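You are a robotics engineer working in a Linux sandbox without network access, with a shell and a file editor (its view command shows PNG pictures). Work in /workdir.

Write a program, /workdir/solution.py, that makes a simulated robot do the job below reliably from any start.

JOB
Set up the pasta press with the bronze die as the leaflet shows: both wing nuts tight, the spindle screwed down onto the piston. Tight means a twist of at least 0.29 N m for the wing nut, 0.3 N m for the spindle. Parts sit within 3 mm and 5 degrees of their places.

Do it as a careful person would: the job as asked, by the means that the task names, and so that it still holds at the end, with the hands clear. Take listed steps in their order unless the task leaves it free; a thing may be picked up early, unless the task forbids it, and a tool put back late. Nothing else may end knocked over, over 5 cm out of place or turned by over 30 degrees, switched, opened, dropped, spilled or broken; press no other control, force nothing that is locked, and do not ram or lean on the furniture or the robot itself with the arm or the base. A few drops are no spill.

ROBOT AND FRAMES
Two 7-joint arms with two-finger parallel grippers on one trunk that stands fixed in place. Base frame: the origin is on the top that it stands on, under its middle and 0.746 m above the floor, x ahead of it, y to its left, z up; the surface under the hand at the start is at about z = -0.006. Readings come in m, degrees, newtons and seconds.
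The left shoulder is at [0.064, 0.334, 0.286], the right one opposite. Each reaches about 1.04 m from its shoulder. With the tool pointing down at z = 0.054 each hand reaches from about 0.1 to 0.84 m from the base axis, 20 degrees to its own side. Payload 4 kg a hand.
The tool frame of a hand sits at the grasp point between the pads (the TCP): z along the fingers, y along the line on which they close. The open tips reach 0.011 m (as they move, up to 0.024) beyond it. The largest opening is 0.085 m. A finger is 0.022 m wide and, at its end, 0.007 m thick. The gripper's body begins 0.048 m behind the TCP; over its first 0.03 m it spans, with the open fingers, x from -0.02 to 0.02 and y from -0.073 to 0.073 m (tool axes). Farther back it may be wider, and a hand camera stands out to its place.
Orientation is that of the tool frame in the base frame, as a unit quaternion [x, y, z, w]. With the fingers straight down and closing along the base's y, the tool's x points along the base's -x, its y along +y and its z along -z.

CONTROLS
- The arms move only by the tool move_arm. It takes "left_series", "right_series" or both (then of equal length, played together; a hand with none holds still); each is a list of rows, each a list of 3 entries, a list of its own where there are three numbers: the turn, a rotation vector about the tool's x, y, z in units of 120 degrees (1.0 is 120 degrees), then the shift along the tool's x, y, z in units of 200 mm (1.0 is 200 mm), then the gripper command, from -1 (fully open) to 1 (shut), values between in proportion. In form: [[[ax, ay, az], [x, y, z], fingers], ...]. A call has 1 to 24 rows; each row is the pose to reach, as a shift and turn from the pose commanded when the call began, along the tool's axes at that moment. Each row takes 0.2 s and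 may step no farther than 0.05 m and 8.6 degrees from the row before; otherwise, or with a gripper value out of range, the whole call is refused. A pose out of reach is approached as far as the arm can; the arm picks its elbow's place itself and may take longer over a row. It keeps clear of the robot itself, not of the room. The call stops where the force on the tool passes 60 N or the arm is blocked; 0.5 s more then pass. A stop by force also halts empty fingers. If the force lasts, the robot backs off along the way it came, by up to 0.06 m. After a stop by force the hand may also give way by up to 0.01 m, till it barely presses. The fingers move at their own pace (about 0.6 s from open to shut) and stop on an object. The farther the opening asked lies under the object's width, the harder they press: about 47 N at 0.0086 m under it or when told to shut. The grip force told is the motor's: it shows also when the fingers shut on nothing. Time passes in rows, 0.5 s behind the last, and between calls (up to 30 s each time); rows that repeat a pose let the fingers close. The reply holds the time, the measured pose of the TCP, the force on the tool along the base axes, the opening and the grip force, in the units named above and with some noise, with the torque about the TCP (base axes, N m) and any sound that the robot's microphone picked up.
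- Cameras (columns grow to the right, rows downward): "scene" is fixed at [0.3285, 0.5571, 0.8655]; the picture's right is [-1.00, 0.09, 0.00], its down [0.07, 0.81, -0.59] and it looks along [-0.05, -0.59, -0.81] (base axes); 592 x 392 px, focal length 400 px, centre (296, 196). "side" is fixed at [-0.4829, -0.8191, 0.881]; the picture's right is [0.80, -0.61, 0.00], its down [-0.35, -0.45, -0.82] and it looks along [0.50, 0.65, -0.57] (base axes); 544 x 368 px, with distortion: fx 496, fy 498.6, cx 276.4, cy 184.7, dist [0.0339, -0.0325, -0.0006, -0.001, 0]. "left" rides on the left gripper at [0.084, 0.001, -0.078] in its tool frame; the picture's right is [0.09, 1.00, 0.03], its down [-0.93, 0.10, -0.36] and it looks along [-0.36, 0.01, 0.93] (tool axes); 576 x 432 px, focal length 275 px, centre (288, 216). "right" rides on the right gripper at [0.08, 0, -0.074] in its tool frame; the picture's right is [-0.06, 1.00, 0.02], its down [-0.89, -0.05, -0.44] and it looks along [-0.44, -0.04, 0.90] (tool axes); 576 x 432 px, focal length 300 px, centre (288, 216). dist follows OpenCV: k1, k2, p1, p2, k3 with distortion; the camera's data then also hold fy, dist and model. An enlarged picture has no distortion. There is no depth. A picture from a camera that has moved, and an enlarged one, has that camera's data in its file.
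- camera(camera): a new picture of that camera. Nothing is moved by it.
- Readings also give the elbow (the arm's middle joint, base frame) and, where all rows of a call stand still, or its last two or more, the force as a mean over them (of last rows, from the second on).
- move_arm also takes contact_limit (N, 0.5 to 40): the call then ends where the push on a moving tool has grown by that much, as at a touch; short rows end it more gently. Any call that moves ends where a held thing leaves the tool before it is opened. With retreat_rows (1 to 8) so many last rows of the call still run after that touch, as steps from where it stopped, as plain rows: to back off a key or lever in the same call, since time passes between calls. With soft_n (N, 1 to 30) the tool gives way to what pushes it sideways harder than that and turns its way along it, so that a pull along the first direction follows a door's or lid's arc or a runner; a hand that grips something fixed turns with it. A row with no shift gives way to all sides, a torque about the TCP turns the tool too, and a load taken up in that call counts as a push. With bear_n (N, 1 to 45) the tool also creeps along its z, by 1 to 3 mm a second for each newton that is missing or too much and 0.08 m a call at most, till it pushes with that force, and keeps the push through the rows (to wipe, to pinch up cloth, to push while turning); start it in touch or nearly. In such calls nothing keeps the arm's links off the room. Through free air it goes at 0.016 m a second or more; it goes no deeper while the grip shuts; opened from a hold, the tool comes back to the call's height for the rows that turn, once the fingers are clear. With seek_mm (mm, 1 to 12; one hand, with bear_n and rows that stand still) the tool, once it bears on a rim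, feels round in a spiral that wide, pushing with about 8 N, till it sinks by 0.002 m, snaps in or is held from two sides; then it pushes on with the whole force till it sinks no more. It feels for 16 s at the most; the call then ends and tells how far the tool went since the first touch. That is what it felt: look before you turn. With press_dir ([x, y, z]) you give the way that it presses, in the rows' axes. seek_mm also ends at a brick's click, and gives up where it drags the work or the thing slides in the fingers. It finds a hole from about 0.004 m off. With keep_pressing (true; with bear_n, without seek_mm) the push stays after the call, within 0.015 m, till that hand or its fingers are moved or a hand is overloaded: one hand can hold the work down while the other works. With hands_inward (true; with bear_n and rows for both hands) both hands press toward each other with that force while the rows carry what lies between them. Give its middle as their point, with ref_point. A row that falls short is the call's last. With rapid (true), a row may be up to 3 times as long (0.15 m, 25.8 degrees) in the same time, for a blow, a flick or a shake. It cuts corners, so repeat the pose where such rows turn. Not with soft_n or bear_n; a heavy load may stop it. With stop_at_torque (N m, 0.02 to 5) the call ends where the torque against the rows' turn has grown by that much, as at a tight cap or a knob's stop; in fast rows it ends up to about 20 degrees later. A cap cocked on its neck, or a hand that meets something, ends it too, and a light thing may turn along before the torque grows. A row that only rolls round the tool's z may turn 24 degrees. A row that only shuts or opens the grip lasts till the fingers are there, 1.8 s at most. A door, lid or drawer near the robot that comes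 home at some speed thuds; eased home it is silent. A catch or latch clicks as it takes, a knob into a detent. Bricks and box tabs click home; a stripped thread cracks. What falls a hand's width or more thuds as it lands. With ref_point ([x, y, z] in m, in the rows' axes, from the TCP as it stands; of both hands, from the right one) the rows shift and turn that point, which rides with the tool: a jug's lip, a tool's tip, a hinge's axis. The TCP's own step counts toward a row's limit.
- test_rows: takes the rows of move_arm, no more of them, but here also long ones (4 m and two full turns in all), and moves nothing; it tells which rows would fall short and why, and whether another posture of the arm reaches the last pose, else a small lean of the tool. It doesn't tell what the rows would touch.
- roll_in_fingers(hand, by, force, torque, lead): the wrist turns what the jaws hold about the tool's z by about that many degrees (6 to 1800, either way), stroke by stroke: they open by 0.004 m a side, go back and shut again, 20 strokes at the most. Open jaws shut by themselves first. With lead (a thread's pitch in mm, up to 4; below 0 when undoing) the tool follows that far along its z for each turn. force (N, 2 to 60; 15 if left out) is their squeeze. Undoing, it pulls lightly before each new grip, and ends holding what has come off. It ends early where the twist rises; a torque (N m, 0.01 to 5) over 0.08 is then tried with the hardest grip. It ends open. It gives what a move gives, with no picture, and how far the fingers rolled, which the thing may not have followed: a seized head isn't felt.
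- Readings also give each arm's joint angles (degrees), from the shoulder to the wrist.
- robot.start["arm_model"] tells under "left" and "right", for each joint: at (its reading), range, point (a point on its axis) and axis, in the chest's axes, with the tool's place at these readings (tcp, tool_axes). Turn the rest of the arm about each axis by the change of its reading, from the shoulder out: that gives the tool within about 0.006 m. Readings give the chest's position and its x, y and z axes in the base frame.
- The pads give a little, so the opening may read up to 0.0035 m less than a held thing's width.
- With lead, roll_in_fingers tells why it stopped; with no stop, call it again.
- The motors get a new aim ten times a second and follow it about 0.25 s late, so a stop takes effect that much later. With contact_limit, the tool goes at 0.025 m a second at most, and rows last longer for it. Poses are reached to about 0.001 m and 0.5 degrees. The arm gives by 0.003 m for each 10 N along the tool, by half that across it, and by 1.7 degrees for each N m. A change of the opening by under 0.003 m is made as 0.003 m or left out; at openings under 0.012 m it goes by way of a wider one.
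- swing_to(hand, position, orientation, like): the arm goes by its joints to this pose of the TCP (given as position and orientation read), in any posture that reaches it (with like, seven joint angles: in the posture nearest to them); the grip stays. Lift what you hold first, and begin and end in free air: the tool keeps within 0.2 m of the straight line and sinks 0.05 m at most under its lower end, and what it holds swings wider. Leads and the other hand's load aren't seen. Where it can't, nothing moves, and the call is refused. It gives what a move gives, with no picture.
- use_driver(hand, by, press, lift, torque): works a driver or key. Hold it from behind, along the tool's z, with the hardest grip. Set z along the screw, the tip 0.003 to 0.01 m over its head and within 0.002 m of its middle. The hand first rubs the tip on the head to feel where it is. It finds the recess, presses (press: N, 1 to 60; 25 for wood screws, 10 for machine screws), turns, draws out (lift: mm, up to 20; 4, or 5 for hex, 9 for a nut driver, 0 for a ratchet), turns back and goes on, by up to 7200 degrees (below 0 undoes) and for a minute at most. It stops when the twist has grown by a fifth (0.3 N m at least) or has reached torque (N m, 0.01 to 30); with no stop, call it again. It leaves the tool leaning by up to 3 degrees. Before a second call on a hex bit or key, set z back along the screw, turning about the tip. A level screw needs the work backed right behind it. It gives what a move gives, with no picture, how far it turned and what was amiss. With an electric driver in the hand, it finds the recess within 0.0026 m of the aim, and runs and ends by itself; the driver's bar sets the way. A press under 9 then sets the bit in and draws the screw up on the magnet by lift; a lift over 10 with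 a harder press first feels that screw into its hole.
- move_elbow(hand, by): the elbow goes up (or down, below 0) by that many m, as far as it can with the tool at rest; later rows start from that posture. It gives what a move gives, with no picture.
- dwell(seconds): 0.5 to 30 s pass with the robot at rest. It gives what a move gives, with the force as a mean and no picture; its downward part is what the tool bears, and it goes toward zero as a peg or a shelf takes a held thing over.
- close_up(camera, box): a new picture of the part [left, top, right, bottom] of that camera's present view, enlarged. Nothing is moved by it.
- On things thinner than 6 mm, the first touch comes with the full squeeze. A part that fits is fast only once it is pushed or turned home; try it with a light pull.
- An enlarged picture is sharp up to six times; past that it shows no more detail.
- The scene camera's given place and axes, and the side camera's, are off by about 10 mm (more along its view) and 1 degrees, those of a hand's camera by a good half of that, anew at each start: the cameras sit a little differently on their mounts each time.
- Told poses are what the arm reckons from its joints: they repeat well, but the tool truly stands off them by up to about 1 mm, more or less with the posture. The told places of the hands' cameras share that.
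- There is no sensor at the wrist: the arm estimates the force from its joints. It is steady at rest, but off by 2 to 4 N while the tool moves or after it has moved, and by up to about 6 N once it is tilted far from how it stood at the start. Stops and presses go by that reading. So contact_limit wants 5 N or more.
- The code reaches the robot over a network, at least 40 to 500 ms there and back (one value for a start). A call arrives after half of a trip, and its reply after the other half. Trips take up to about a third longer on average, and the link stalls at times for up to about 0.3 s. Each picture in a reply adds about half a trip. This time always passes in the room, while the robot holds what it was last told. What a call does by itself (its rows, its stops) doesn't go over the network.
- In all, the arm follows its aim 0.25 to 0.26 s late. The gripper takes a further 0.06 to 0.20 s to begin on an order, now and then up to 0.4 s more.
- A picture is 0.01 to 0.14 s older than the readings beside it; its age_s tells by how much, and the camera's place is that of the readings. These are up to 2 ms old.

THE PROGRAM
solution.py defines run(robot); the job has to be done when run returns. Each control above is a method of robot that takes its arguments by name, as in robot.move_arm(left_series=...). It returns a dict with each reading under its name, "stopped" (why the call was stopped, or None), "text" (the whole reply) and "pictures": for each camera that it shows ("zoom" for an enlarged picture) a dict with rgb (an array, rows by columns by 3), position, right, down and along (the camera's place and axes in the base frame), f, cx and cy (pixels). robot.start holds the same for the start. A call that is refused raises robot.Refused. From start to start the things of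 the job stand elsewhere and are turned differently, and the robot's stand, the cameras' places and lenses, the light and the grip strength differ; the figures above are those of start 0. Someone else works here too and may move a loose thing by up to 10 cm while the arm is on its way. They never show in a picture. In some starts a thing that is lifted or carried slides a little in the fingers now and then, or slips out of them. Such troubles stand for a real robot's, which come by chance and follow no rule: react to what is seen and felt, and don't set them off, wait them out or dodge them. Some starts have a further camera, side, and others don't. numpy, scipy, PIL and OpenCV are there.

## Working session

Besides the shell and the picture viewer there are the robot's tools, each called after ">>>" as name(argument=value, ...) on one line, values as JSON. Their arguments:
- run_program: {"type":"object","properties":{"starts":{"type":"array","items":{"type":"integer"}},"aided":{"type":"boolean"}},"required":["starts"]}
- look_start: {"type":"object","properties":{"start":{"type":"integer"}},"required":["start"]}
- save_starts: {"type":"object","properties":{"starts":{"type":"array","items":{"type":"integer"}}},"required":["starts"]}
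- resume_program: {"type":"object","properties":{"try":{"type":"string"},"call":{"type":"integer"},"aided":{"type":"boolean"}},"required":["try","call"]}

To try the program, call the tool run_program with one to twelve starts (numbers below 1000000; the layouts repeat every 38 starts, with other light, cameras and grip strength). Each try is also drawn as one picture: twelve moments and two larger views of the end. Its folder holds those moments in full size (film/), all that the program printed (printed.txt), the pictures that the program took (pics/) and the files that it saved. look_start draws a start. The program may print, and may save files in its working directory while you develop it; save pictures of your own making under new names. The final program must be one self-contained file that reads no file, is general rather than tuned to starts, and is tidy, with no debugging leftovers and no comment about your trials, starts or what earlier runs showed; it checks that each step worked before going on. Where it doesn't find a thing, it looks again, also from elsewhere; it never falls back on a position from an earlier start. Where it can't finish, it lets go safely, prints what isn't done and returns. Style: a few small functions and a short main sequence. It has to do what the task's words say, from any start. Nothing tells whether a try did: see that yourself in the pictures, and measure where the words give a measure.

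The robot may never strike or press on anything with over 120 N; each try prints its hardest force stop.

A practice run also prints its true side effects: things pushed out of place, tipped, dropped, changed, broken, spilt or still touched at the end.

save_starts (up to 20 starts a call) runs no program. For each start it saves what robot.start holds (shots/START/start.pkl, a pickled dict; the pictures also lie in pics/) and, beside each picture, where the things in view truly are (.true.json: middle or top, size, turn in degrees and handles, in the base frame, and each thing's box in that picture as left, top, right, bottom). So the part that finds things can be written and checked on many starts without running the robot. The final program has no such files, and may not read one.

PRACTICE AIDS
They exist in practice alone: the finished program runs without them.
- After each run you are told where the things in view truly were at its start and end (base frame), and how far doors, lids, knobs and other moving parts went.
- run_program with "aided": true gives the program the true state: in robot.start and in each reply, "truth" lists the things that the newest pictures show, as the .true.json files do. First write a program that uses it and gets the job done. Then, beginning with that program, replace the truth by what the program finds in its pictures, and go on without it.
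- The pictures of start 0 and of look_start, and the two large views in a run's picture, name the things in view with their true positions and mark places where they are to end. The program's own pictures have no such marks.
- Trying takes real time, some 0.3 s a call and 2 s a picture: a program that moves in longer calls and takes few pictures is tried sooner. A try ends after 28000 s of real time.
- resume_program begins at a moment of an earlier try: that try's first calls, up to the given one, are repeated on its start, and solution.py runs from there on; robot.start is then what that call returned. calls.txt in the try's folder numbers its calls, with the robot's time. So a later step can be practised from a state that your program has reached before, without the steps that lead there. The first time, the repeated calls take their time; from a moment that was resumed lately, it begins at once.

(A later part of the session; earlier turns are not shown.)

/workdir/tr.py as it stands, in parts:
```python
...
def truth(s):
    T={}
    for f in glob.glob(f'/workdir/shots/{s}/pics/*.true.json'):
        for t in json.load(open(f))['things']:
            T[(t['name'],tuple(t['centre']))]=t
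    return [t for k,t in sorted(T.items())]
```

View /workdir/v/a.png

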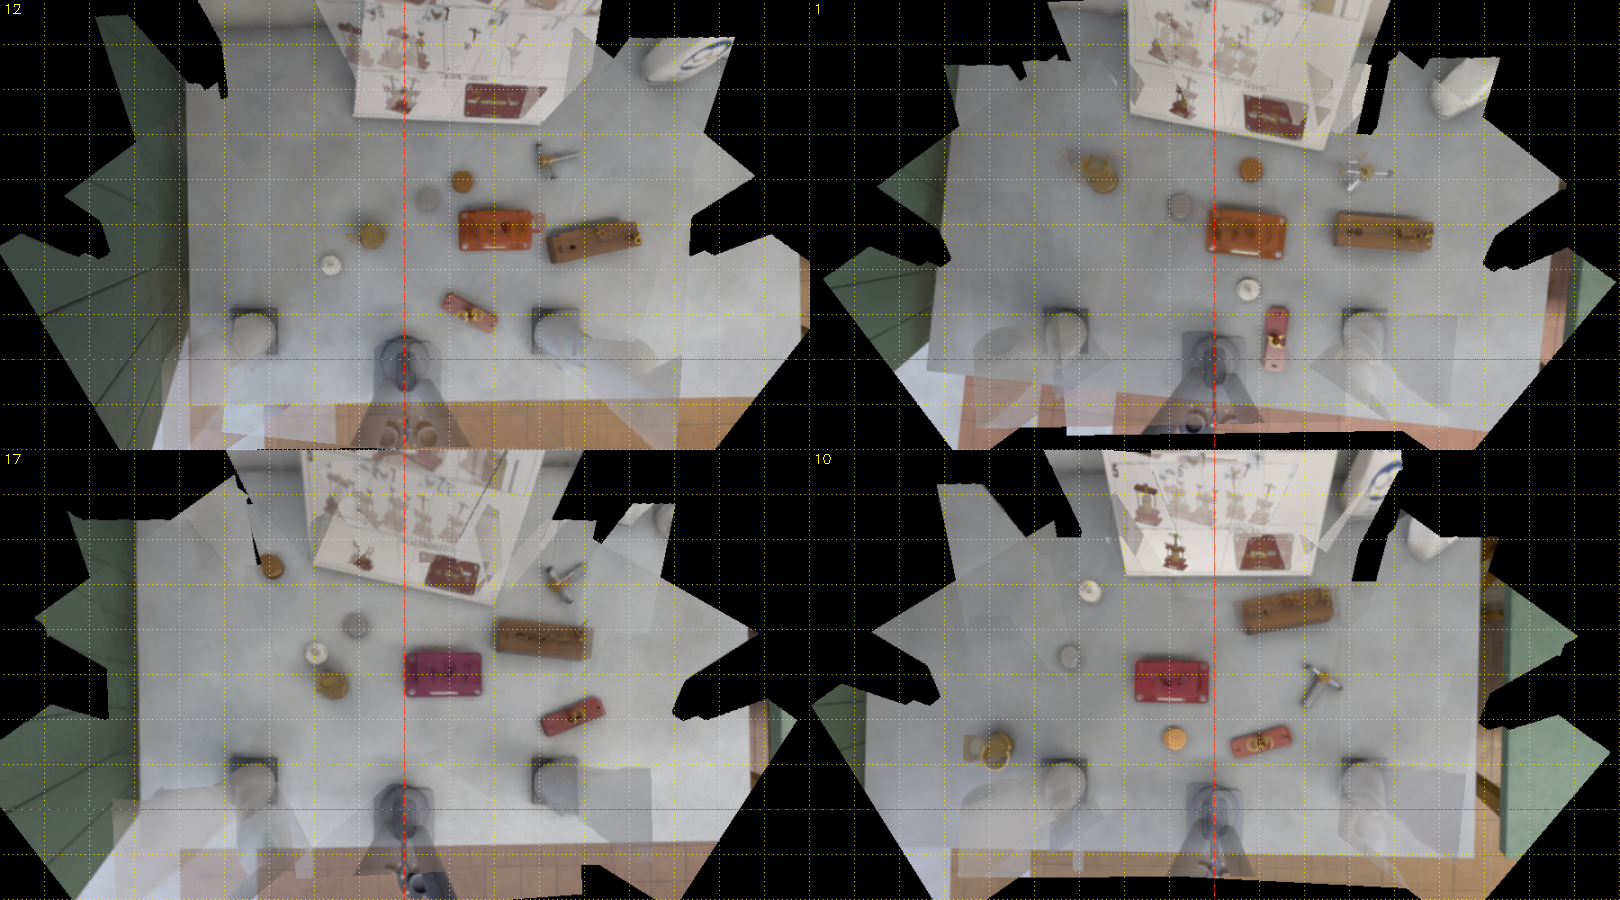

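```bash
cd /workdir && ls && ls src runs && cat build.py && cat src/a_head.py src/b_shapes.py
```

```text
build.py
cal.pkl
g0.py
g1.py
g2.py
g3.py
geo.py
lib0.py
lib1.py
mont.py
off.py
pics
runs
shots
solution.py
src
start0
t1.py
t2.py
t3.py
t4.py
t5.py
tr.py
v
x0.pkl
x1.pkl
runs:
002_start0
003_start0
005_start0
006_start0
007_start1
007_start10
007_start11
007_start12
007_start14
007_start15
007_start17
007_start19
007_start2
007_start3
007_start6
007_start8

src:
a_head.py
b_shapes.py
c_vision.py
d_arm.py
dev.py
x_survey.py
import sys,glob
parts=sorted(glob.glob('/workdir/src/[a-w]_*.py'))+[f'/workdir/src/{n}.py' for n in sys.argv[1:]]
open('/workdir/solution.py','w').write(''.join(open(p).read() for p in parts).rstrip()+'\n')
"""Sets up the pasta press: die, barrel, piston, yoke, two wing nuts, spindle.

Things are found by matching the edges of simple shape models in the pictures of the hand
cameras, which are first calibrated on the press's stand. Poses are 4 x 4 matrices in the
base frame. Lengths are in metres and angles in degrees; shapes are given in millimetres.
"""
import functools
import itertools
from dataclasses import dataclass, field, replace

import cv2
import numpy as np
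from numpy.linalg import inv, norm
from scipy.spatial.transform import Rotation

MM = 0.001


class Trouble(Exception):
    """A step did not work."""


# ---------------------------------------------------------------- poses

def shift(x=0.0, y=0.0, z=0.0):
    pose = np.eye(4)
    pose[:3, 3] = x, y, z
    return pose


def turn(axes, *angles):
    """Turns about the named axes, each carried along by the turns before it."""
    pose = np.eye(4)
    for axis, angle in zip(axes, np.radians(angles)):
        i, j = {"x": (1, 2), "y": (2, 0), "z": (0, 1)}[axis]
        cos, sin = np.cos(angle), np.sin(angle)
        pose[:, [i, j]] = pose[:, [i, j]] @ [[cos, -sin], [sin, cos]]
    return pose


def make_pose(position, rotation):
    pose = shift(*position)
    pose[:3, :3] = rotation.as_matrix()
    return pose


def from_vector(vector):
    return make_pose(vector[:3], Rotation.from_rotvec(vector[3:], degrees=True))


def to_vector(pose):
    return np.r_[pose[:3, 3], Rotation.from_matrix(pose[:3, :3]).as_rotvec(degrees=True)]


def apply(pose, points):
    return np.asarray(points) @ pose[:3, :3].T + pose[:3, 3]


def apart(a, b):
    return norm(a[:3, 3] - b[:3, 3])


def tilt(pose):
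    return np.degrees(np.arccos(np.clip(pose[2, 2], -1, 1)))


def pointing_down(point, yaw, pitch=0.0):
    return shift(*point) @ turn("zy", yaw, 180 + pitch)


def line(start, end, step=0.02, angle=7.0):
    """Evenly spaced poses after start, up to end."""
    way = to_vector(inv(start) @ end)
    count = int(max(norm(way[:3]) / step, norm(way[3:]) / angle)) + 1
    return [start @ from_vector(way * k / count) for k in range(1, count + 1)]


# ---------------------------------------------------------------- shapes

# A colour is a range of hues and a range of saturations.
BRASS, BRONZE, WOOD = (27, 65, 0.25, 1), (15, 62, 0.25, 1), (5, 35, 0.2, 1)
PAINT, GREY = (-55, 32, 0.17, 1), (-180, 180, 0, 0.2)


@dataclass(eq=False)
class Solid:
    """A profile of (radius, height) pairs swept round a rectangle with these half sides."""
    profile: list
    core: tuple = (0, 0)
    at: tuple = (0, 0, 0)
    lean: float = 0
    colour: tuple = None
    hole: bool = False

    def __post_init__(self):
        self.radii, self.levels = np.transpose(self.profile).astype(float)
        self.frame = shift(*self.at) @ turn("y", self.lean)

    def distance(self, points):
        points = apply(inv(self.frame), points)
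        x, y = abs(points[..., 0]) - self.core[0], abs(points[..., 1]) - self.core[1]
        z = points[..., 2]
        side = np.hypot(np.maximum(x, 0), np.maximum(y, 0)) + np.minimum(np.maximum(x, y), 0)
        side -= np.interp(z, self.levels, self.radii)
        ends = np.maximum(self.levels[0] - z, z - self.levels[-1])
        return np.where(ends < 0.1, side, np.inf) if self.hole else np.maximum(side, ends)

    def ring(self, radius, level):
        """Short strokes (pairs of points) round the solid at one level."""
        angles = (np.arange(129) + 0.5) * np.pi / 64
        circle = np.c_[np.cos(angles), np.sin(angles)]
        outline = radius * circle + self.core * np.sign(circle)
        arc = np.r_[0, np.cumsum(norm(np.diff(outline, axis=0), axis=1))]
        stops = np.linspace(0, arc[-1], 4 * int(1.2 * arc[-1] ** 0.5), endpoint=False)[:, None] + [0, 0.1]
        return np.dstack([*(np.interp(stops, arc, side) for side in outline.T), np.full(stops.shape, level)])

    def rims(self):
        return apply(self.frame, np.vstack([self.ring(*corner) for corner in self.profile]))

    def edges(self, eye):
        """The rims, and the flanks that a round solid shows to the eye."""
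        x, y, _ = apply(inv(self.frame), eye)
        strokes = [self.rims]
        for (radius, low), (_, high) in itertools.pairwise(self.profile):
            if self.hole or any(self.core) or high - low < 4 or np.hypot(x, y) <= radius:
                continue
            for angle in np.arctan2(y, x) + np.arccos(radius / np.hypot(x, y)) * np.array([1, -1]):
                heights = np.arange(low + 1.5, high - 1, 2.5)[:, None, None] + [[0], [0.1]]
                foot = radius * np.array([np.cos(angle), np.sin(angle), 0])
                strokes.append(apply(self.frame, foot + heights * [0, 0, 1]))
        return np.vstack(strokes)


class Ball(Solid):
    def distance(self, points):
        return norm(points - self.at, axis=-1) - self.radii[0]

    def edges(self, eye):
        facing = Rotation.align_vectors([eye - self.at], [[0, 0, 1]])[0]
        return apply(make_pose(self.at, facing), self.ring(*self.profile[0]))


def box(half_x, half_y, low, high, corner=0.5, **options):
    return Solid([(corner, low), (corner, high)], (half_x - corner, half_y - corner), **options)


def rod(radius, *levels, **options):
    return Solid([(radius, level) for level in levels], **options)


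BOTH = (1, -1)
SHAPES = {
    "stand": [box(84, 48, 0, 7, 10), box(70, 38, 44, 56, 8, colour=PAINT),
              Solid([(21, 44), (21, 51), (25.5, 51), (25.5, 54.5), (26.6, 56)], hole=True),
              *(Solid([(4, 56), (4, 152), (3, 153.5)], at=(56 * s, 0, 0)) for s in BOTH),
              *(rod(7, 7, 8, at=(72 * s, 36 * t, 0)) for s in BOTH for t in BOTH)],
    "bronze die": [Solid([(25, 0), (25, 13.1), (24.1, 14)], colour=BRONZE)],
    "steel die": [Solid([(25, 0), (25, 13.1), (24.1, 14)], colour=GREY)],
    "barrel": [Solid([(30, 0), (30, 12), (27, 15), (27, 70), (28, 71), (28, 76)], colour=BRASS),
               Solid([(23.4, 51), (23.4, 74.7), (24.7, 76)], hole=True)],
    "piston": [rod(23, 0, 11, colour=GREY), Solid([(7, 11), (7, 34.5), (5.5, 36)])],
    "yoke": [box(68, 22, 0, 12, 9, colour=PAINT), rod(15, 12, 29.5, colour=BRASS), rod(8, 0, 29.5, hole=True),
             *(rod(4.3, 0, 12, at=(56 * s, 0, 0), hole=True) for s in BOTH)],
    "wing nut": [rod(8.5, 0, 11.3, colour=BRASS), rod(4.3, 0, 11.3, hole=True),
                 *(box(2.7, 1.7, 15, 22.5, at=(18.3 * s, 0, 0), colour=BRASS) for s in BOTH),
                 *(box(3.8, 1.7, 0, 13, at=(10.5 * s, 0, 8), lean=37 * s, colour=BRASS) for s in BOTH)],
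    "spindle": [Solid([(5.5, 0), (7.5, 2), (7.5, 70)], colour=GREY), rod(13, 70.5, 89.5, colour=BRASS),
                rod(4.5, -37, 37, at=(0, 0, 80), lean=90),
                *(Ball([(7, 0)], at=(42 * s, 0, 80)) for s in BOTH)],
    "block": [box(95, 32, 0, 34, 3, colour=WOOD)],
    "leaflet": [box(1, 200, 0, 283, lean=28)],
}


@dataclass(eq=False)
class Thing:
    """A shape of some size at some pose."""
    name: str
    pose: np.ndarray = field(default_factory=shift)
    size: float = 1.0
    solids: list = None

    def __post_init__(self):
        self.solids = self.solids or SHAPES[self.name]

    @property
    def frame(self):
        """Takes the shape's millimetres to the base frame."""
        return self.pose @ np.diag([self.size * MM] * 3 + [1])

    def spot(self, x=0, y=0, z=0):
        return self.pose @ shift(*np.array([x, y, z]) * self.size * MM)

    def at(self, pose):
        return replace(self, pose=pose)

    def points(self):
        return apply(self.frame, np.vstack([solid.rims[:, 0] for solid in self.solids]))

    def distance(self, points):
        points = apply(inv(self.frame), points)
        body = np.min([solid.distance(points) for solid in self.solids if not solid.hole], axis=0)
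        holes = [-solid.distance(points) for solid in self.solids if solid.hole]
        return np.max([body, *holes], axis=0) * self.size * MM

    def edges(self, eye, others=()):
        """The strokes along the edges that the eye can see past the thing itself and the others."""
        strokes = apply(self.frame, np.vstack([s.edges(apply(inv(self.frame), eye)) for s in self.solids]))
        for thing in (self, *others):
            sight = eye - strokes[:, :1]
            rays = strokes[:, :1] + sight / norm(sight, axis=2, keepdims=True) * np.geomspace(5e-4, 0.12, 50)[:, None]
            strokes = strokes[(thing.distance(rays) > -0.1 * MM).all(axis=1)]
        return strokes


def gap(thing, others):
    """The least distance between a thing and any of the others."""
    points = thing.points()
    return min((min(o.distance(points).min(), thing.distance(o.points()).min()) for o in others), default=1.0)
```

```bash
cd /workdir && cat src/c_vision.py src/d_arm.py src/dev.py src/x_survey.py off.py tr.py mont.py
```

```text
# ---------------------------------------------------------------- vision

FRAME = np.array([576, 432])


def edge_field(image):
    """The edges of an image as complex numbers: twice their angle, with a strength of 0 to 1."""
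    slope = (cv2.Sobel(image, -1, 1, 0) + 1j * cv2.Sobel(image, -1, 0, 1)) / 8
    edges = -(slope ** 2).mean(axis=2)
    return edges * (1 / (abs(edges) + (0.012 * (image.mean(axis=2) + 40)) ** 2))


def sample(image, pixels, outside=0.0):
    return cv2.remap(image, pixels.astype(np.float32), None, cv2.INTER_LINEAR, borderValue=[outside] * 3)


def has_colour(image, colour):
    hue, saturation, _ = cv2.split(cv2.cvtColor(image, cv2.COLOR_RGB2HSV))
    hue = (hue + 180) % 360 - 180
    return (colour[0] <= hue) & (hue <= colour[1]) & (colour[2] <= saturation) & (saturation <= colour[3])


def directions(strokes):
    """The directions of strokes in their first two coordinates, as complex numbers."""
    along = (strokes[:, 1, :2] - strokes[:, 0, :2]) @ [1, 1j]
    return along / (abs(along) + 1e-12)


def told_pose(data):
    return make_pose(data["position"], Rotation.from_matrix(np.c_[data["right"], data["down"], data["along"]]))


class Picture:
    """A picture from a hand's camera, with its colour cast taken out."""

    def __init__(self, data, arm):
        self.arm, self.hand, self.told = arm, arm.hand, told_pose(data)
        self.focal, self.centre = data["f"], np.array([data["cx"], data["cy"]]) - 0.5
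        self.image = cv2.GaussianBlur((data["rgb"] / arm.cast).astype(np.float32), (0, 0), 0.9)

    @property
    def camera(self):
        return self.told @ self.arm.camera_error

    def project(self, points):
        points = apply(inv(self.camera), points)
        return self.centre + self.focal * points[..., :2] / np.maximum(points[..., 2:], 0.01)

    def scenery(self):
        """The image with the fingers blanked out."""
        image = self.image.copy()
        for solid in self.hand.solids[-8:]:
            corners = self.project(apply(self.hand.frame, solid.rims[:, 0]))
            cv2.fillConvexPoly(image, cv2.convexHull(corners.astype(np.int32)), [np.nan] * 3)
        return image


class Map:
    """The pictures laid onto level planes, in which things are sought by their shape from above."""

    def __init__(self, pictures, middle, reach, cell):
        self.pictures, self.cell, self.floor = pictures, cell, middle[2]
        sides = [centre + np.arange(-half, half, cell) for centre, half in zip(middle, reach)]
        self.grid = np.dstack(np.meshgrid(*sides, self.floor))
        self.layer = functools.cache(self.layer)

    def layer(self, level, colour):
        """The mean edges, or the mean share of a colour, so many double cells over the floor."""
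        total, count = 0, 0
        for picture in self.pictures:
            image = sample(picture.scenery, picture.project(self.grid + [0, 0, 2 * level * self.cell]), np.nan)
            edges = edge_field(image)
            seen = np.isfinite(edges)
            total = total + np.where(seen, has_colour(np.nan_to_num(image), colour) if colour else edges, 0)
            count = count + seen
        return (total / np.maximum(count, 1)).astype(np.float32 if colour else np.complex64)

    def gather(self, cells, points, colour=None):
        """What the layers hold at the points (columns) of a shape that is put at each of the cells (rows)."""
        height, width, _ = self.grid.shape
        steps = np.rint(points / self.cell / [1, 1, 2]).astype(int)
        return np.transpose([self.layer(z, colour).take(cells + y * width + x, mode="clip") for x, y, z in steps])

    def free_cells(self, others):
        """The cells on the grey table top, ahead of the robot, that none of the others covers."""
        free = ((cv2.blur(self.layer(0, GREY), [round(0.25 / self.cell)] * 2) > 0.4) & (self.grid[..., 0] > 0)).astype(np.uint8)
        for other in others:
            corners = (other.points() - self.grid[0, 0])[:, :2] / self.cell
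            cv2.fillConvexPoly(free, cv2.convexHull(corners.astype(np.int32)), 0)
        return np.flatnonzero(free)

    def find(self, thing, poses, others=()):
        """Tries the poses at all cells clear of the others; gives the best score and the thing as found."""
        grid = self.grid.reshape(-1, 3)
        free = self.free_cells(others)
        best = 0.0, thing
        for face, yaws in poses:
            shape = thing.at(face)
            strokes = shape.edges(np.array([0, 0, 3.0]))
            strokes = strokes[::len(strokes) // 150 + 1]
            patches = colour_patches(shape)
            for yaw in yaws:
                spin = turn("z", yaw)
                cells, shares = free, np.ones(len(free))
                for colour, points in patches.items():
                    shares = shares * self.gather(cells, apply(spin, points), colour).mean(axis=1) ** (1 / len(patches))
                    cells, shares = cells[shares > 0.4], shares[shares > 0.4]
                turned = apply(spin, strokes)
                scores = shares ** 0.5 * (self.gather(cells, turned[:, 0]) @ directions(turned).conj() ** 2).real / len(turned)
                if scores.max(initial=0) > best[0]:
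                    best = scores.max(), thing.at(shift(*grid[cells[scores.argmax()]]) @ spin @ face)
        return best


def colour_patches(thing):
    """For each colour of a thing, a dozen points that show it from above."""
    low, high = thing.points().min(axis=0), thing.points().max(axis=0)
    places = np.random.default_rng(0).uniform(low, high, (500, 1, 3)) * [1, 1, 0]
    columns = places + np.linspace(high[2], low[2], 60)[:, None] * [0, 0, 1]
    inside = thing.distance(columns) < -MM
    tops = columns[np.arange(len(columns)), inside.argmax(axis=1)][inside.any(axis=1)]
    patches = {}
    for colour in (BRASS, BRONZE, PAINT, WOOD, GREY):
        within = [s.distance(apply(inv(thing.frame), tops)) < 0 for s in thing.solids if s.colour == colour]
        if np.any(within):
            patches[colour] = tops[np.any(within, axis=0)][:12]
    return patches


class Outline:
    """The edges of a thing that one picture should show."""

    def __init__(self, thing, picture, others):
        strokes = thing.edges(picture.camera[:3, 3], [picture.hand, *others])
        strokes = strokes[(abs(picture.project(strokes[:, 0]) - FRAME / 2) < FRAME / 2 - 4).all(axis=1)]
        self.thing, self.picture, self.strokes = thing, picture, apply(inv(thing.frame), strokes)
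        self.zoom = picture.focal / apart(thing.pose, picture.camera)
        self.along = directions(picture.project(strokes))
        self.across = np.c_[self.along.imag, -self.along.real]

    def pixels(self):
        return self.picture.project(apply(self.thing.frame, self.strokes[:, 0]))

    def agreement(self, slides=np.zeros((1, 2)), blur=0.7):
        """How well the picture's edges run along the outline, for each slide of it."""
        edges = edge_field(self.picture.image)
        edges = cv2.GaussianBlur(np.dstack([edges.real, edges.imag]), (0, 0), blur) @ [1, 1j]
        at = np.clip(np.rint(self.pixels() + slides[:, None]), 0, FRAME - 1).astype(int)
        return (edges[at[..., 1], at[..., 0]] @ self.along.conj() ** 2).real / len(self.along)

    def rough_misses(self, slack):
        """The misses across the edges, and their weights, from the best slide of the whole outline."""
        steps = np.linspace(-slack, slack, 31) * self.zoom
        slides = np.array(list(itertools.product(steps, steps)))
        best = slides[self.agreement(slides, max(0.7, 0.6 * (steps[1] - steps[0]))).argmax()]
        return self.across @ best, np.ones(len(self.across))

    def fine_misses(self, spread):
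        """The misses across the edges, and their weights, from the sharp changes near each stroke."""
        spread = max(spread * self.zoom, 0.7)
        steps = np.arange(-int(6 * spread) - 4, int(6 * spread) + 5) / 2
        cuts = sample(self.picture.image, self.pixels()[:, None] + self.across[:, None] * steps[:, None])
        change = norm(cuts[:, 2:] - cuts[:, :-2], axis=2) / (cuts.mean(axis=(1, 2))[:, None] + 40)
        before, peak, after = change[:, :-2], change[:, 1:-1], change[:, 2:]
        places = steps[2:-2] + 0.25 * np.clip((after - before) / np.maximum(2 * peak - before - after, 1e-6), -1, 1)
        weights = ((peak >= before) & (peak > after)) * peak ** 3 / (peak ** 2 + 0.036 ** 2)
        weights = weights * np.exp(-0.5 * (places / spread) ** 2)
        total = weights.sum(axis=1) + 1e-9
        return (weights * places).sum(axis=1) / total, total / (total + 0.03)


def fit(thing, pictures, freedom, slack, others=(), pivot=None):
    """Moves a thing onto its edges in the pictures and tells how well they agree, from 0 to 1.

    freedom: how far it may shift (3) and turn (3) in the pivot's axes, how much its size may change,
    and how far the camera may shift (3) and turn (3) on its mount. slack: how far off it may be.
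    """
    freedom = np.r_[freedom, np.zeros(13 - len(freedom))]
    free, arm = np.flatnonzero(freedom), pictures[0].arm
    pose, size, camera_error = thing.pose, thing.size, arm.camera_error
    pivot = shift(*pose[:3, 3]) if pivot is None else pivot

    def adopt(values):
        change = np.zeros(13)
        change[free] = values * freedom[free]
        thing.pose, thing.size = pivot @ from_vector(change[:6]) @ inv(pivot) @ pose, size + change[6]
        arm.camera_error = camera_error @ from_vector(change[7:])
        return np.concatenate([(o.pixels() * o.across).sum(axis=1) for o in outlines])

    values, unit = np.zeros(len(free)), np.eye(len(free))
    for spreads in ([0], [1.5, 1.5, 1, 1, 0.7, 0.7], [0.5] * 4 + [0.3] * 6):
        outlines = [o for o in (Outline(thing, p, others) for p in pictures) if len(o.strokes) > 20]
        if not outlines:
            return 0.0
        for spread in np.array(spreads) * MM:
            misses, weights = np.hstack([o.fine_misses(spread) if spread else o.rough_misses(slack) for o in outlines])
            noise = np.concatenate([np.full(len(o.strokes), 2 * np.hypot(o.zoom * (spread or MM), 0.7)) for o in outlines])
            weights = np.sqrt(weights) / noise
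            here = adopt(values)
            slopes = np.transpose([(adopt(values + 1e-3 * axis) - here) / 1e-3 * weights for axis in unit])
            values += np.linalg.lstsq(np.r_[slopes, unit], np.r_[misses * weights, -values], rcond=None)[0]
            adopt(values)
    return float(np.mean([o.agreement()[0] for o in outlines]))


# ---------------------------------------------------------------- arms

SHOULDER = np.array([0.06, 0.33, 0.286])
UPPER_ARM, FOREARM, WRIST = 0.4208, 0.3143, 0.3095
FULLY_OPEN = 0.085


def finger_reach(opening):
    """How far the fingertips stand out beyond the TCP."""
    return np.sqrt(0.05715 ** 2 - (opening / 2 - 0.0062) ** 2) - 0.0328


@functools.cache
def hand_shape(opening):
    half, tip = opening / 2 / MM, finger_reach(opening) / MM
    solids = [box(20, 44, -90, -48, 5), rod(40, -125, -105, -85), rod(47, *range(-365, -120, 30)),
              box(20, 20, -104, -62, 5, at=(83, 0, 0)), box(25, 45, -155, -120, 5, at=(57, 0, 0)),
              box(12, 18, -102, -62, 3, at=(-45, 0, 0))]
    for s in BOTH:
        solids += [box(11, 3.3, tip - 38, tip, at=(0, s * (half + 3.3), 0)),
                   box(8, 3.3, tip - 42, tip - 6, at=(0, s * (half + 9.6), 0)),
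                   box(18, 17, -60, tip - 40, 3, at=(0, s * (half + 17), 0)),
                   box(18, 12, -100, tip - 58, 3, at=(0, s * (50 + 0.28 * half), 0))]
    return Thing("hand", solids=solids)


class Arm:
    def __init__(self, robot, side):
        self.robot, self.side, self.sign = robot, side, 1 if side == "left" else -1
        self.reply, self.grip = robot.start, FULLY_OPEN
        self.shoulder = SHOULDER * [1, self.sign, 1]
        data = robot.start["pictures"][side]
        self.mount, self.focal, self.camera_error = inv(self.pose) @ told_pose(data), data["f"], np.eye(4)
        pixels = data["rgb"].reshape(-1, 3) + 1.0
        self.cast = np.median(pixels / pixels.mean(axis=1, keepdims=True), axis=0)

    def reading(self, name):
        return np.array(self.reply[f"{self.side}_{name}"])

    @property
    def pose(self):
        return make_pose(self.reading("position"), Rotation.from_quat(self.reading("orientation")))

    @property
    def opening(self):
        return float(self.reading("gripper_width"))

    @property
    def hand(self):
        return hand_shape(self.opening).at(self.pose)

    def joints_for(self, pose):
        """The joint angles that reach a pose with the elbow up."""
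        x, y, z = offset = apply(pose, [0, 0, -WRIST]) - self.shoulder
        bend = np.arccos(np.clip((offset @ offset - UPPER_ARM ** 2 - FOREARM ** 2) / (2 * UPPER_ARM * FOREARM), -1, 1))
        lean = np.arctan2(np.hypot(x, y), z) - np.arctan2(FOREARM * np.sin(bend), UPPER_ARM + FOREARM * np.cos(bend))
        heading, lean, bend = np.degrees([np.arctan2(y, x), lean, bend])
        wrist = turn("yz", -lean - bend, -heading) @ pose
        rolls = np.degrees([np.arctan2(wrist[1, 2], wrist[0, 2]), np.arctan2(-wrist[2, 1], wrist[2, 0])])
        return np.array([heading, lean, bend, rolls[0], tilt(wrist), rolls[1]])

    def run(self, poses, **options):
        """Takes the TCP through the poses, a row for each; tells whether it was stopped."""
        start = self.pose
        for first in range(0, len(poses), 24):
            batch = poses[first:first + 24]
            ways = [to_vector(inv(start) @ pose) for pose in batch]
            rows = [[list(way[3:] / 120), list(way[:3] / 0.2), 1 - 2 * self.grip / FULLY_OPEN] for way in ways]
            self.reply = self.robot.move_arm(**{f"{self.side}_series": rows}, **options)
            if self.reply["stopped"]:
                return True
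            start = batch[-1]
        return False

    def polar(self, pose):
        """A pose as the wrist's heading, reach and height, the tool's lean, and its roll from the heading."""
        x, y, z = apply(pose, [0, 0, -WRIST]) - self.shoulder
        heading = np.degrees(np.arctan2(y, x))
        relative = turn("xz", 180, -heading) @ pose
        return np.r_[heading, np.hypot(x, y), z, Rotation.from_matrix(relative[:3, :3]).as_euler("XYZ", degrees=True)]

    def arc(self, start, end):
        """Poses that lead round the shoulder and never roll the wrist through its stop."""
        def pose(heading, reach, height, *angles):
            wrist = shift(*self.shoulder) @ turn("z", heading) @ shift(reach, 0, height)
            return wrist @ turn("xxyz", 180, *angles) @ shift(z=WRIST)

        first, last = self.polar(start), self.polar(end)
        for count in itertools.count(1):
            poses = [pose(*values) for values in np.linspace(first, last, count + 1)]
            ways = [to_vector(inv(a) @ b) for a, b in itertools.pairwise(poses)]
            if all(norm(way[:3]) < 0.035 and norm(way[3:]) < 8 for way in ways):
                return poses[1:]

    def viewpoint(self, target, distance, yaw, pitch):
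        """The tool pose that has the target in the middle of the picture."""
        return pointing_down(target, yaw * self.sign, pitch) @ shift(*-apply(self.mount, [0, 0, distance]))

    def look(self, target=None, width=None):
        """A whole picture, or one that is about so wide round a target."""
        if target is None:
            return Picture(self.robot.camera(camera=self.side)["pictures"][self.side], self)
        x, y, depth = apply(inv(self.pose @ self.mount @ self.camera_error), target)
        half = FRAME / 2 * np.clip(width * self.focal / depth / FRAME[0], 1 / 6, 1)
        middle = np.clip(FRAME / 2 + self.focal * np.array([x, y]) / depth, half, FRAME - half)
        reply = self.robot.close_up(camera=self.side, box=np.r_[middle - half, middle + half].tolist())
        return Picture(reply["pictures"]["zoom"], self)




# ---- dev hooks
import pickle, time
LOG=[]
_pi=Picture.__init__
def _pinit(self,data,arm):
    _pi(self,data,arm); self.n=len(LOG)
    LOG.append(dict({k:v for k,v in data.items() if k!='rgb'},jpg=cv2.imencode('.png',data['rgb'])[1],side=arm.side,reply={k:v for k,v in arm.reply.items() if k not in('pictures','text','arm_model')},err=arm.camera_error))
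Picture.__init__=_pinit
_run=run
def run(robot):
    np.set_printoptions(suppress=True,linewidth=200)
    try: _run(robot)
    finally:
        st=dict(robot.start); st['pictures']={k:v for k,v in st['pictures'].items() if k in('left','right')}
        pickle.dump(dict(start=st,pics=LOG),open('log.pkl','wb'))
        print(' '*2500)
def run(robot):
    arms=[Arm(robot,'left'),Arm(robot,'right')]
    go=lambda a,p:a.run(a.arc(a.pose,p)+[p])
    park=lambda a:go(a,pointing_down([0.36,0.40*a.sign,0.36],45*a.sign))
    park(arms[1]); pics=[]; stand=None
    for a in arms:
        for x,y,yaw,pitch in [(0.25,0.40,35,25),(0.40,0.12,0,10),(0.16,0.12,0,25)]:
            go(a,a.viewpoint([x,y*a.sign,0],0.48,yaw,pitch)); pics.append(a.look())
        if stand is None:
            sc,stand=Map(pics,[.3,0,-.005],(.25,.4),.003).find(Thing('stand',size=.98),[(shift(),range(0,180,5))])
            print(sc,to_vector(stand.pose))
        F=stand.spot(z=85)[:3,3]
        for yaw,pitch,d in [(0,30,.32),(20,-20,.34),(60,0,.27),(135,-20,.34),(150,20,.3),(195,0,.27),(260,0,.27)]:
            go(a,a.viewpoint(F,d,yaw,pitch)); a.look(F,.26)
        park(a)
"""offline helpers: load a run's log.pkl as Pictures"""
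import glob, pickle, types, time, sys
exec(''.join(open(p).read() for p in sorted(glob.glob('/workdir/src/[a-w]_*.py'))))
from tr import truth
from mont import mont
np.set_printoptions(suppress=True,precision=4,linewidth=200)
def load(run):
    D=pickle.load(open(f'/workdir/runs/{run}/log.pkl','rb'))
    robot=types.SimpleNamespace(start=D['start'])
    arms={s:Arm(robot,s) for s in('left','right')}; P=[]
    for d in D['pics']:
        a=arms[d['side']]; a.reply=d['reply']; d['rgb']=cv2.imdecode(d['jpg'],1); a.camera_error=d['err']
        if abs(d['f']-a.focal)<1: px=d['rgb'].reshape(-1,3)+1.; a.cast=np.median(px/px.mean(1,keepdims=True),0)
        P.append(Picture(d,a))
    return arms,P
def draw(pic,things,k=1,others=()):
    im=cv2.resize((255*np.clip(pic.image[...,::-1]/255.,0,1)**.7).astype(np.uint8),None,fx=k,fy=k,interpolation=cv2.INTER_CUBIC)
    for t in things:
        for u,v in (pic.project(t.edges(pic.camera[:3,3],[pic.hand,*others] if t.name!='hand' else [])[:,0])+.5)*k:
            if 0<=u<im.shape[1] and 0<=v<im.shape[0]: im[int(v),int(u)]=(0,255,0)
    return im
import json,glob
def truth(s):
    T={}
    for f in glob.glob(f'/workdir/shots/{s}/pics/*.true.json'):
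        for t in json.load(open(f))['things']:
            T[(t['name'],tuple(t['centre']))]=t
    return [t for k,t in sorted(T.items())]
import sys, numpy as np, cv2
def mont(files, out, cols=3, scale=1.0, labels=None):
    ims=[cv2.imread(f) if isinstance(f,str) else f for f in files]
    ims=[cv2.resize(i,None,fx=scale,fy=scale,interpolation=cv2.INTER_AREA if scale<1 else cv2.INTER_CUBIC) for i in ims]
    h=max(i.shape[0] for i in ims); w=max(i.shape[1] for i in ims)
    rows=(len(ims)+cols-1)//cols
    M=np.zeros((rows*h,cols*w,3),np.uint8)
    for k,i in enumerate(ims):
        M[k//cols*h:k//cols*h+i.shape[0],k%cols*w:k%cols*w+i.shape[1]]=i
        l=labels[k] if labels else (files[k][-30:] if isinstance(files[k],str) else '')
        cv2.putText(M,str(l),(k%cols*w+3,k//cols*h+13),0,0.45,(0,255,255),1)
    cv2.imwrite(out,M)
if __name__=='__main__':
    mont(sys.argv[4:],sys.argv[1],int(sys.argv[2]),float(sys.argv[3]))
```

View /workdir/start0/pics/000_scene.png

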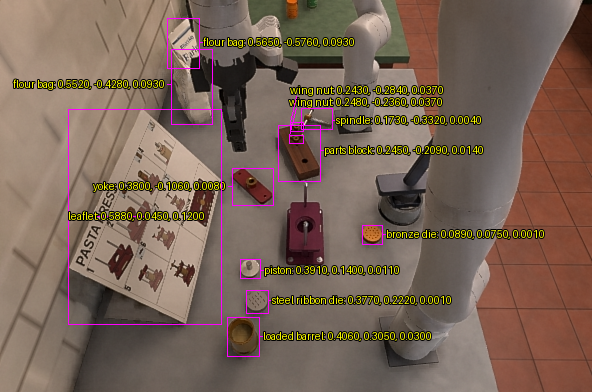

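```bash
cd /workdir && python3 -c "
from tr import truth
import json
for t in truth(0): print(t)
"; cat t3.py t2.py; cat runs/007_start1/calls.txt | head -40; ls runs/007_start1
```

```text
{'name': 'bronze die', 'centre': [0.089, 0.075, 0.001], 'size': [0.048, 0.048, 0.013], 'yaw': 174.0, 'tilt': 0, 'foot_top_z': [-0.006, 0.007]}
{'name': 'flour bag', 'centre': [0.552, -0.428, 0.093], 'corners': [[0.501, -0.391, -0.006], [0.55, -0.491, -0.006], [0.596, -0.468, -0.006], [0.55, -0.368, 0.082]], 'top_z': 0.193, 'box': [0, 204, 52, 260]}
{'name': 'flour bag', 'centre': [0.565, -0.576, 0.093], 'corners': [[0.513, -0.611, -0.006], [0.559, -0.636, -0.006], [0.612, -0.539, 0.082], [0.565, -0.514, -0.006]], 'top_z': 0.193}
{'name': 'leaflet', 'centre': [0.588, 0.045, 0.12], 'size': [0.398, 0.183, 0.252], 'yaw': -100.0, 'tilt': 0, 'foot_top_z': [-0.006, 0.246], 'box': [79, 201, 376, 432]}
{'name': 'loaded barrel', 'centre': [0.406, 0.305, 0.03], 'size': [0.057, 0.057, 0.072], 'yaw': 147.0, 'tilt': 0, 'foot_top_z': [-0.006, 0.066], 'box': [392, 176, 443, 221]}
{'name': 'parts block', 'centre': [0.245, -0.209, 0.014], 'size': [0.181, 0.061, 0.04], 'yaw': -75.0, 'tilt': 0, 'foot_top_z': [-0.006, 0.034], 'box': [31, 24, 171, 95]}
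{'name': 'piston', 'centre': [0.391, 0.14, 0.011], 'size': [0.044, 0.044, 0.034], 'yaw': 81.0, 'tilt': 0, 'foot_top_z': [-0.006, 0.028], 'box': [307, 163, 332, 189]}
{'name': 'spindle', 'centre': [0.173, -0.332, 0.004], 'size': [0.093, 0.025, 0.086], 'yaw': 64.0, 'tilt': 86, 'foot_top_z': [-0.011, 0.02], 'box': [0, 0, 41, 42]}
{'name': 'steel ribbon die', 'centre': [0.377, 0.222, 0.001], 'size': [0.048, 0.048, 0.013], 'yaw': -55.0, 'tilt': 0, 'foot_top_z': [-0.006, 0.007], 'box': [352, 158, 381, 187]}
{'name': 'wing nut', 'centre': [0.243, -0.284, 0.037], 'size': [0.04, 0.016, 0.022], 'yaw': 12.0, 'tilt': 0, 'foot_top_z': [0.026, 0.048], 'box': [25, 34, 51, 68]}
{'name': 'wing nut', 'centre': [0.248, -0.236, 0.037], 'size': [0.04, 0.016, 0.022], 'yaw': -178.0, 'tilt': 0, 'foot_top_z': [0.026, 0.048], 'box': [63, 42, 84, 75]}
{'name': 'yoke', 'centre': [0.38, -0.106, 0.008], 'size': [0.13, 0.042, 0.029], 'yaw': -52.0, 'tilt': 0, 'foot_top_z': [-0.006, 0.023], 'box': [144, 126, 215, 185]}
from off import *
cal=pickle.load(open('cal.pkl','rb'))
N={'block':'parts block','barrel':'loaded barrel','steel die':'steel ribbon die'}
ims=[]
for s,(pose,size,err) in cal.items():
    arms,P=load(f'007_start{s}'); T={t['name']:t for t in truth(s)}
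    for k in arms: arms[k].camera_error=err[k]
    stand=Thing('stand',pose,size); t0=time.time()
    M=Map(P[:3]+P[10:13],[.33,0,pose[2,3]],(.42,.68),.002); found=[stand]; o=[s]
    for n,poses in [('block',[(shift(),range(0,180,3))]),('barrel',[(shift(),[0])]),('yoke',[(shift(),range(0,180,4))]),('bronze die',[(shift(),[0])]),
                    ('spindle',[(shift(),range(0,180,5)),(shift(z=.0072)@turn('x',85.5)@shift(z=-.06),range(0,360,5))]),('steel die',[(shift(),[0])]),('piston',[(shift(),[0])])]:
        sc,th=M.find(Thing(n,size=size),poses,found); found.append(th)
        sc2,_=M.find(th,poses,found+[Thing('x',shift(*th.spot(z=60 if n=='spindle' else 0)[:2,3],-.05),solids=[rod(40,0,100)])])
        e=norm(th.spot(z=45 if n=='spindle' else 0)[:2,3]-T[N.get(n,n)]['centre'][:2])
        o.append(f'{n[:3]} {sc:.2f}/{sc2:.2f} {e*1e3:.0f}')
    print(*o,round(time.time()-t0),sep=' | ')
from off import *
out={}
for s in [1,2,3,6,8,10,11,12,14,15,17,19]:
    arms,P=load(f'007_start{s}'); T={t['name']:t for t in truth(s)}
    sc,stand=Map(P[:3],[.3,0,-.005],(.25,.4),.003).find(Thing('stand',size=.98),[(shift(),range(0,180,5))])
    o=[s,round(sc,2)]; V=[]
    for side,a in arms.items():
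        for sl in (.018,.008,.004): q=fit(stand,[p for p in P if p.arm is a],[.02,.02,.01,0,0,5,.03,.005,.005,.005,.6,.6,.6],sl); o.append(round(q,2))
        v=to_vector(stand.pose); V.append(v)
        o+=['dz',round((v[2]-T['yoke']['foot_top_z'][0])*1e3,1),'ds',round(stand.size-T['parts block']['size'][0]/.19,3),(to_vector(a.camera_error)[:3]*1e3).round()]
    print(*o,((V[1]-V[0])*1e3)[:2].round(1),v[[0,1,5]].round(2))
    out[s]=stand.pose,stand.size,{k:a.camera_error for k,a in arms.items()}
pickle.dump(out,open('cal.pkl','wb'))
1 5.5 s move_arm
2 9.5 s move_arm
3 14.6 s move_arm
4 14.7 s camera
5 17.8 s move_arm
6 17.9 s camera
7 19.8 s move_arm
8 19.9 s camera
9 22.8 s move_arm
10 23.0 s close_up
11 25.4 s move_arm
12 25.5 s close_up
13 27.6 s move_arm
14 27.7 s close_up
15 30.7 s move_arm
16 30.8 s close_up
17 33.3 s move_arm
18 33.5 s close_up
19 35.7 s move_arm
20 35.9 s close_up
21 38.5 s move_arm
22 38.6 s close_up
23 44.1 s move_arm
24 45.5 s move_arm
25 47.2 s move_arm
26 47.3 s camera
27 50.4 s move_arm
28 50.5 s camera
29 52.4 s move_arm
30 52.5 s camera
31 54.6 s move_arm
32 54.7 s close_up
33 57.4 s move_arm
34 57.5 s close_up
35 59.7 s move_arm
36 59.8 s close_up
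37 62.7 s move_arm
38 62.8 s close_up
39 65.0 s move_arm
40 65.1 s close_up
calls.txt
film
film.png
log.pkl
pics
printed.txt
solution.py
```

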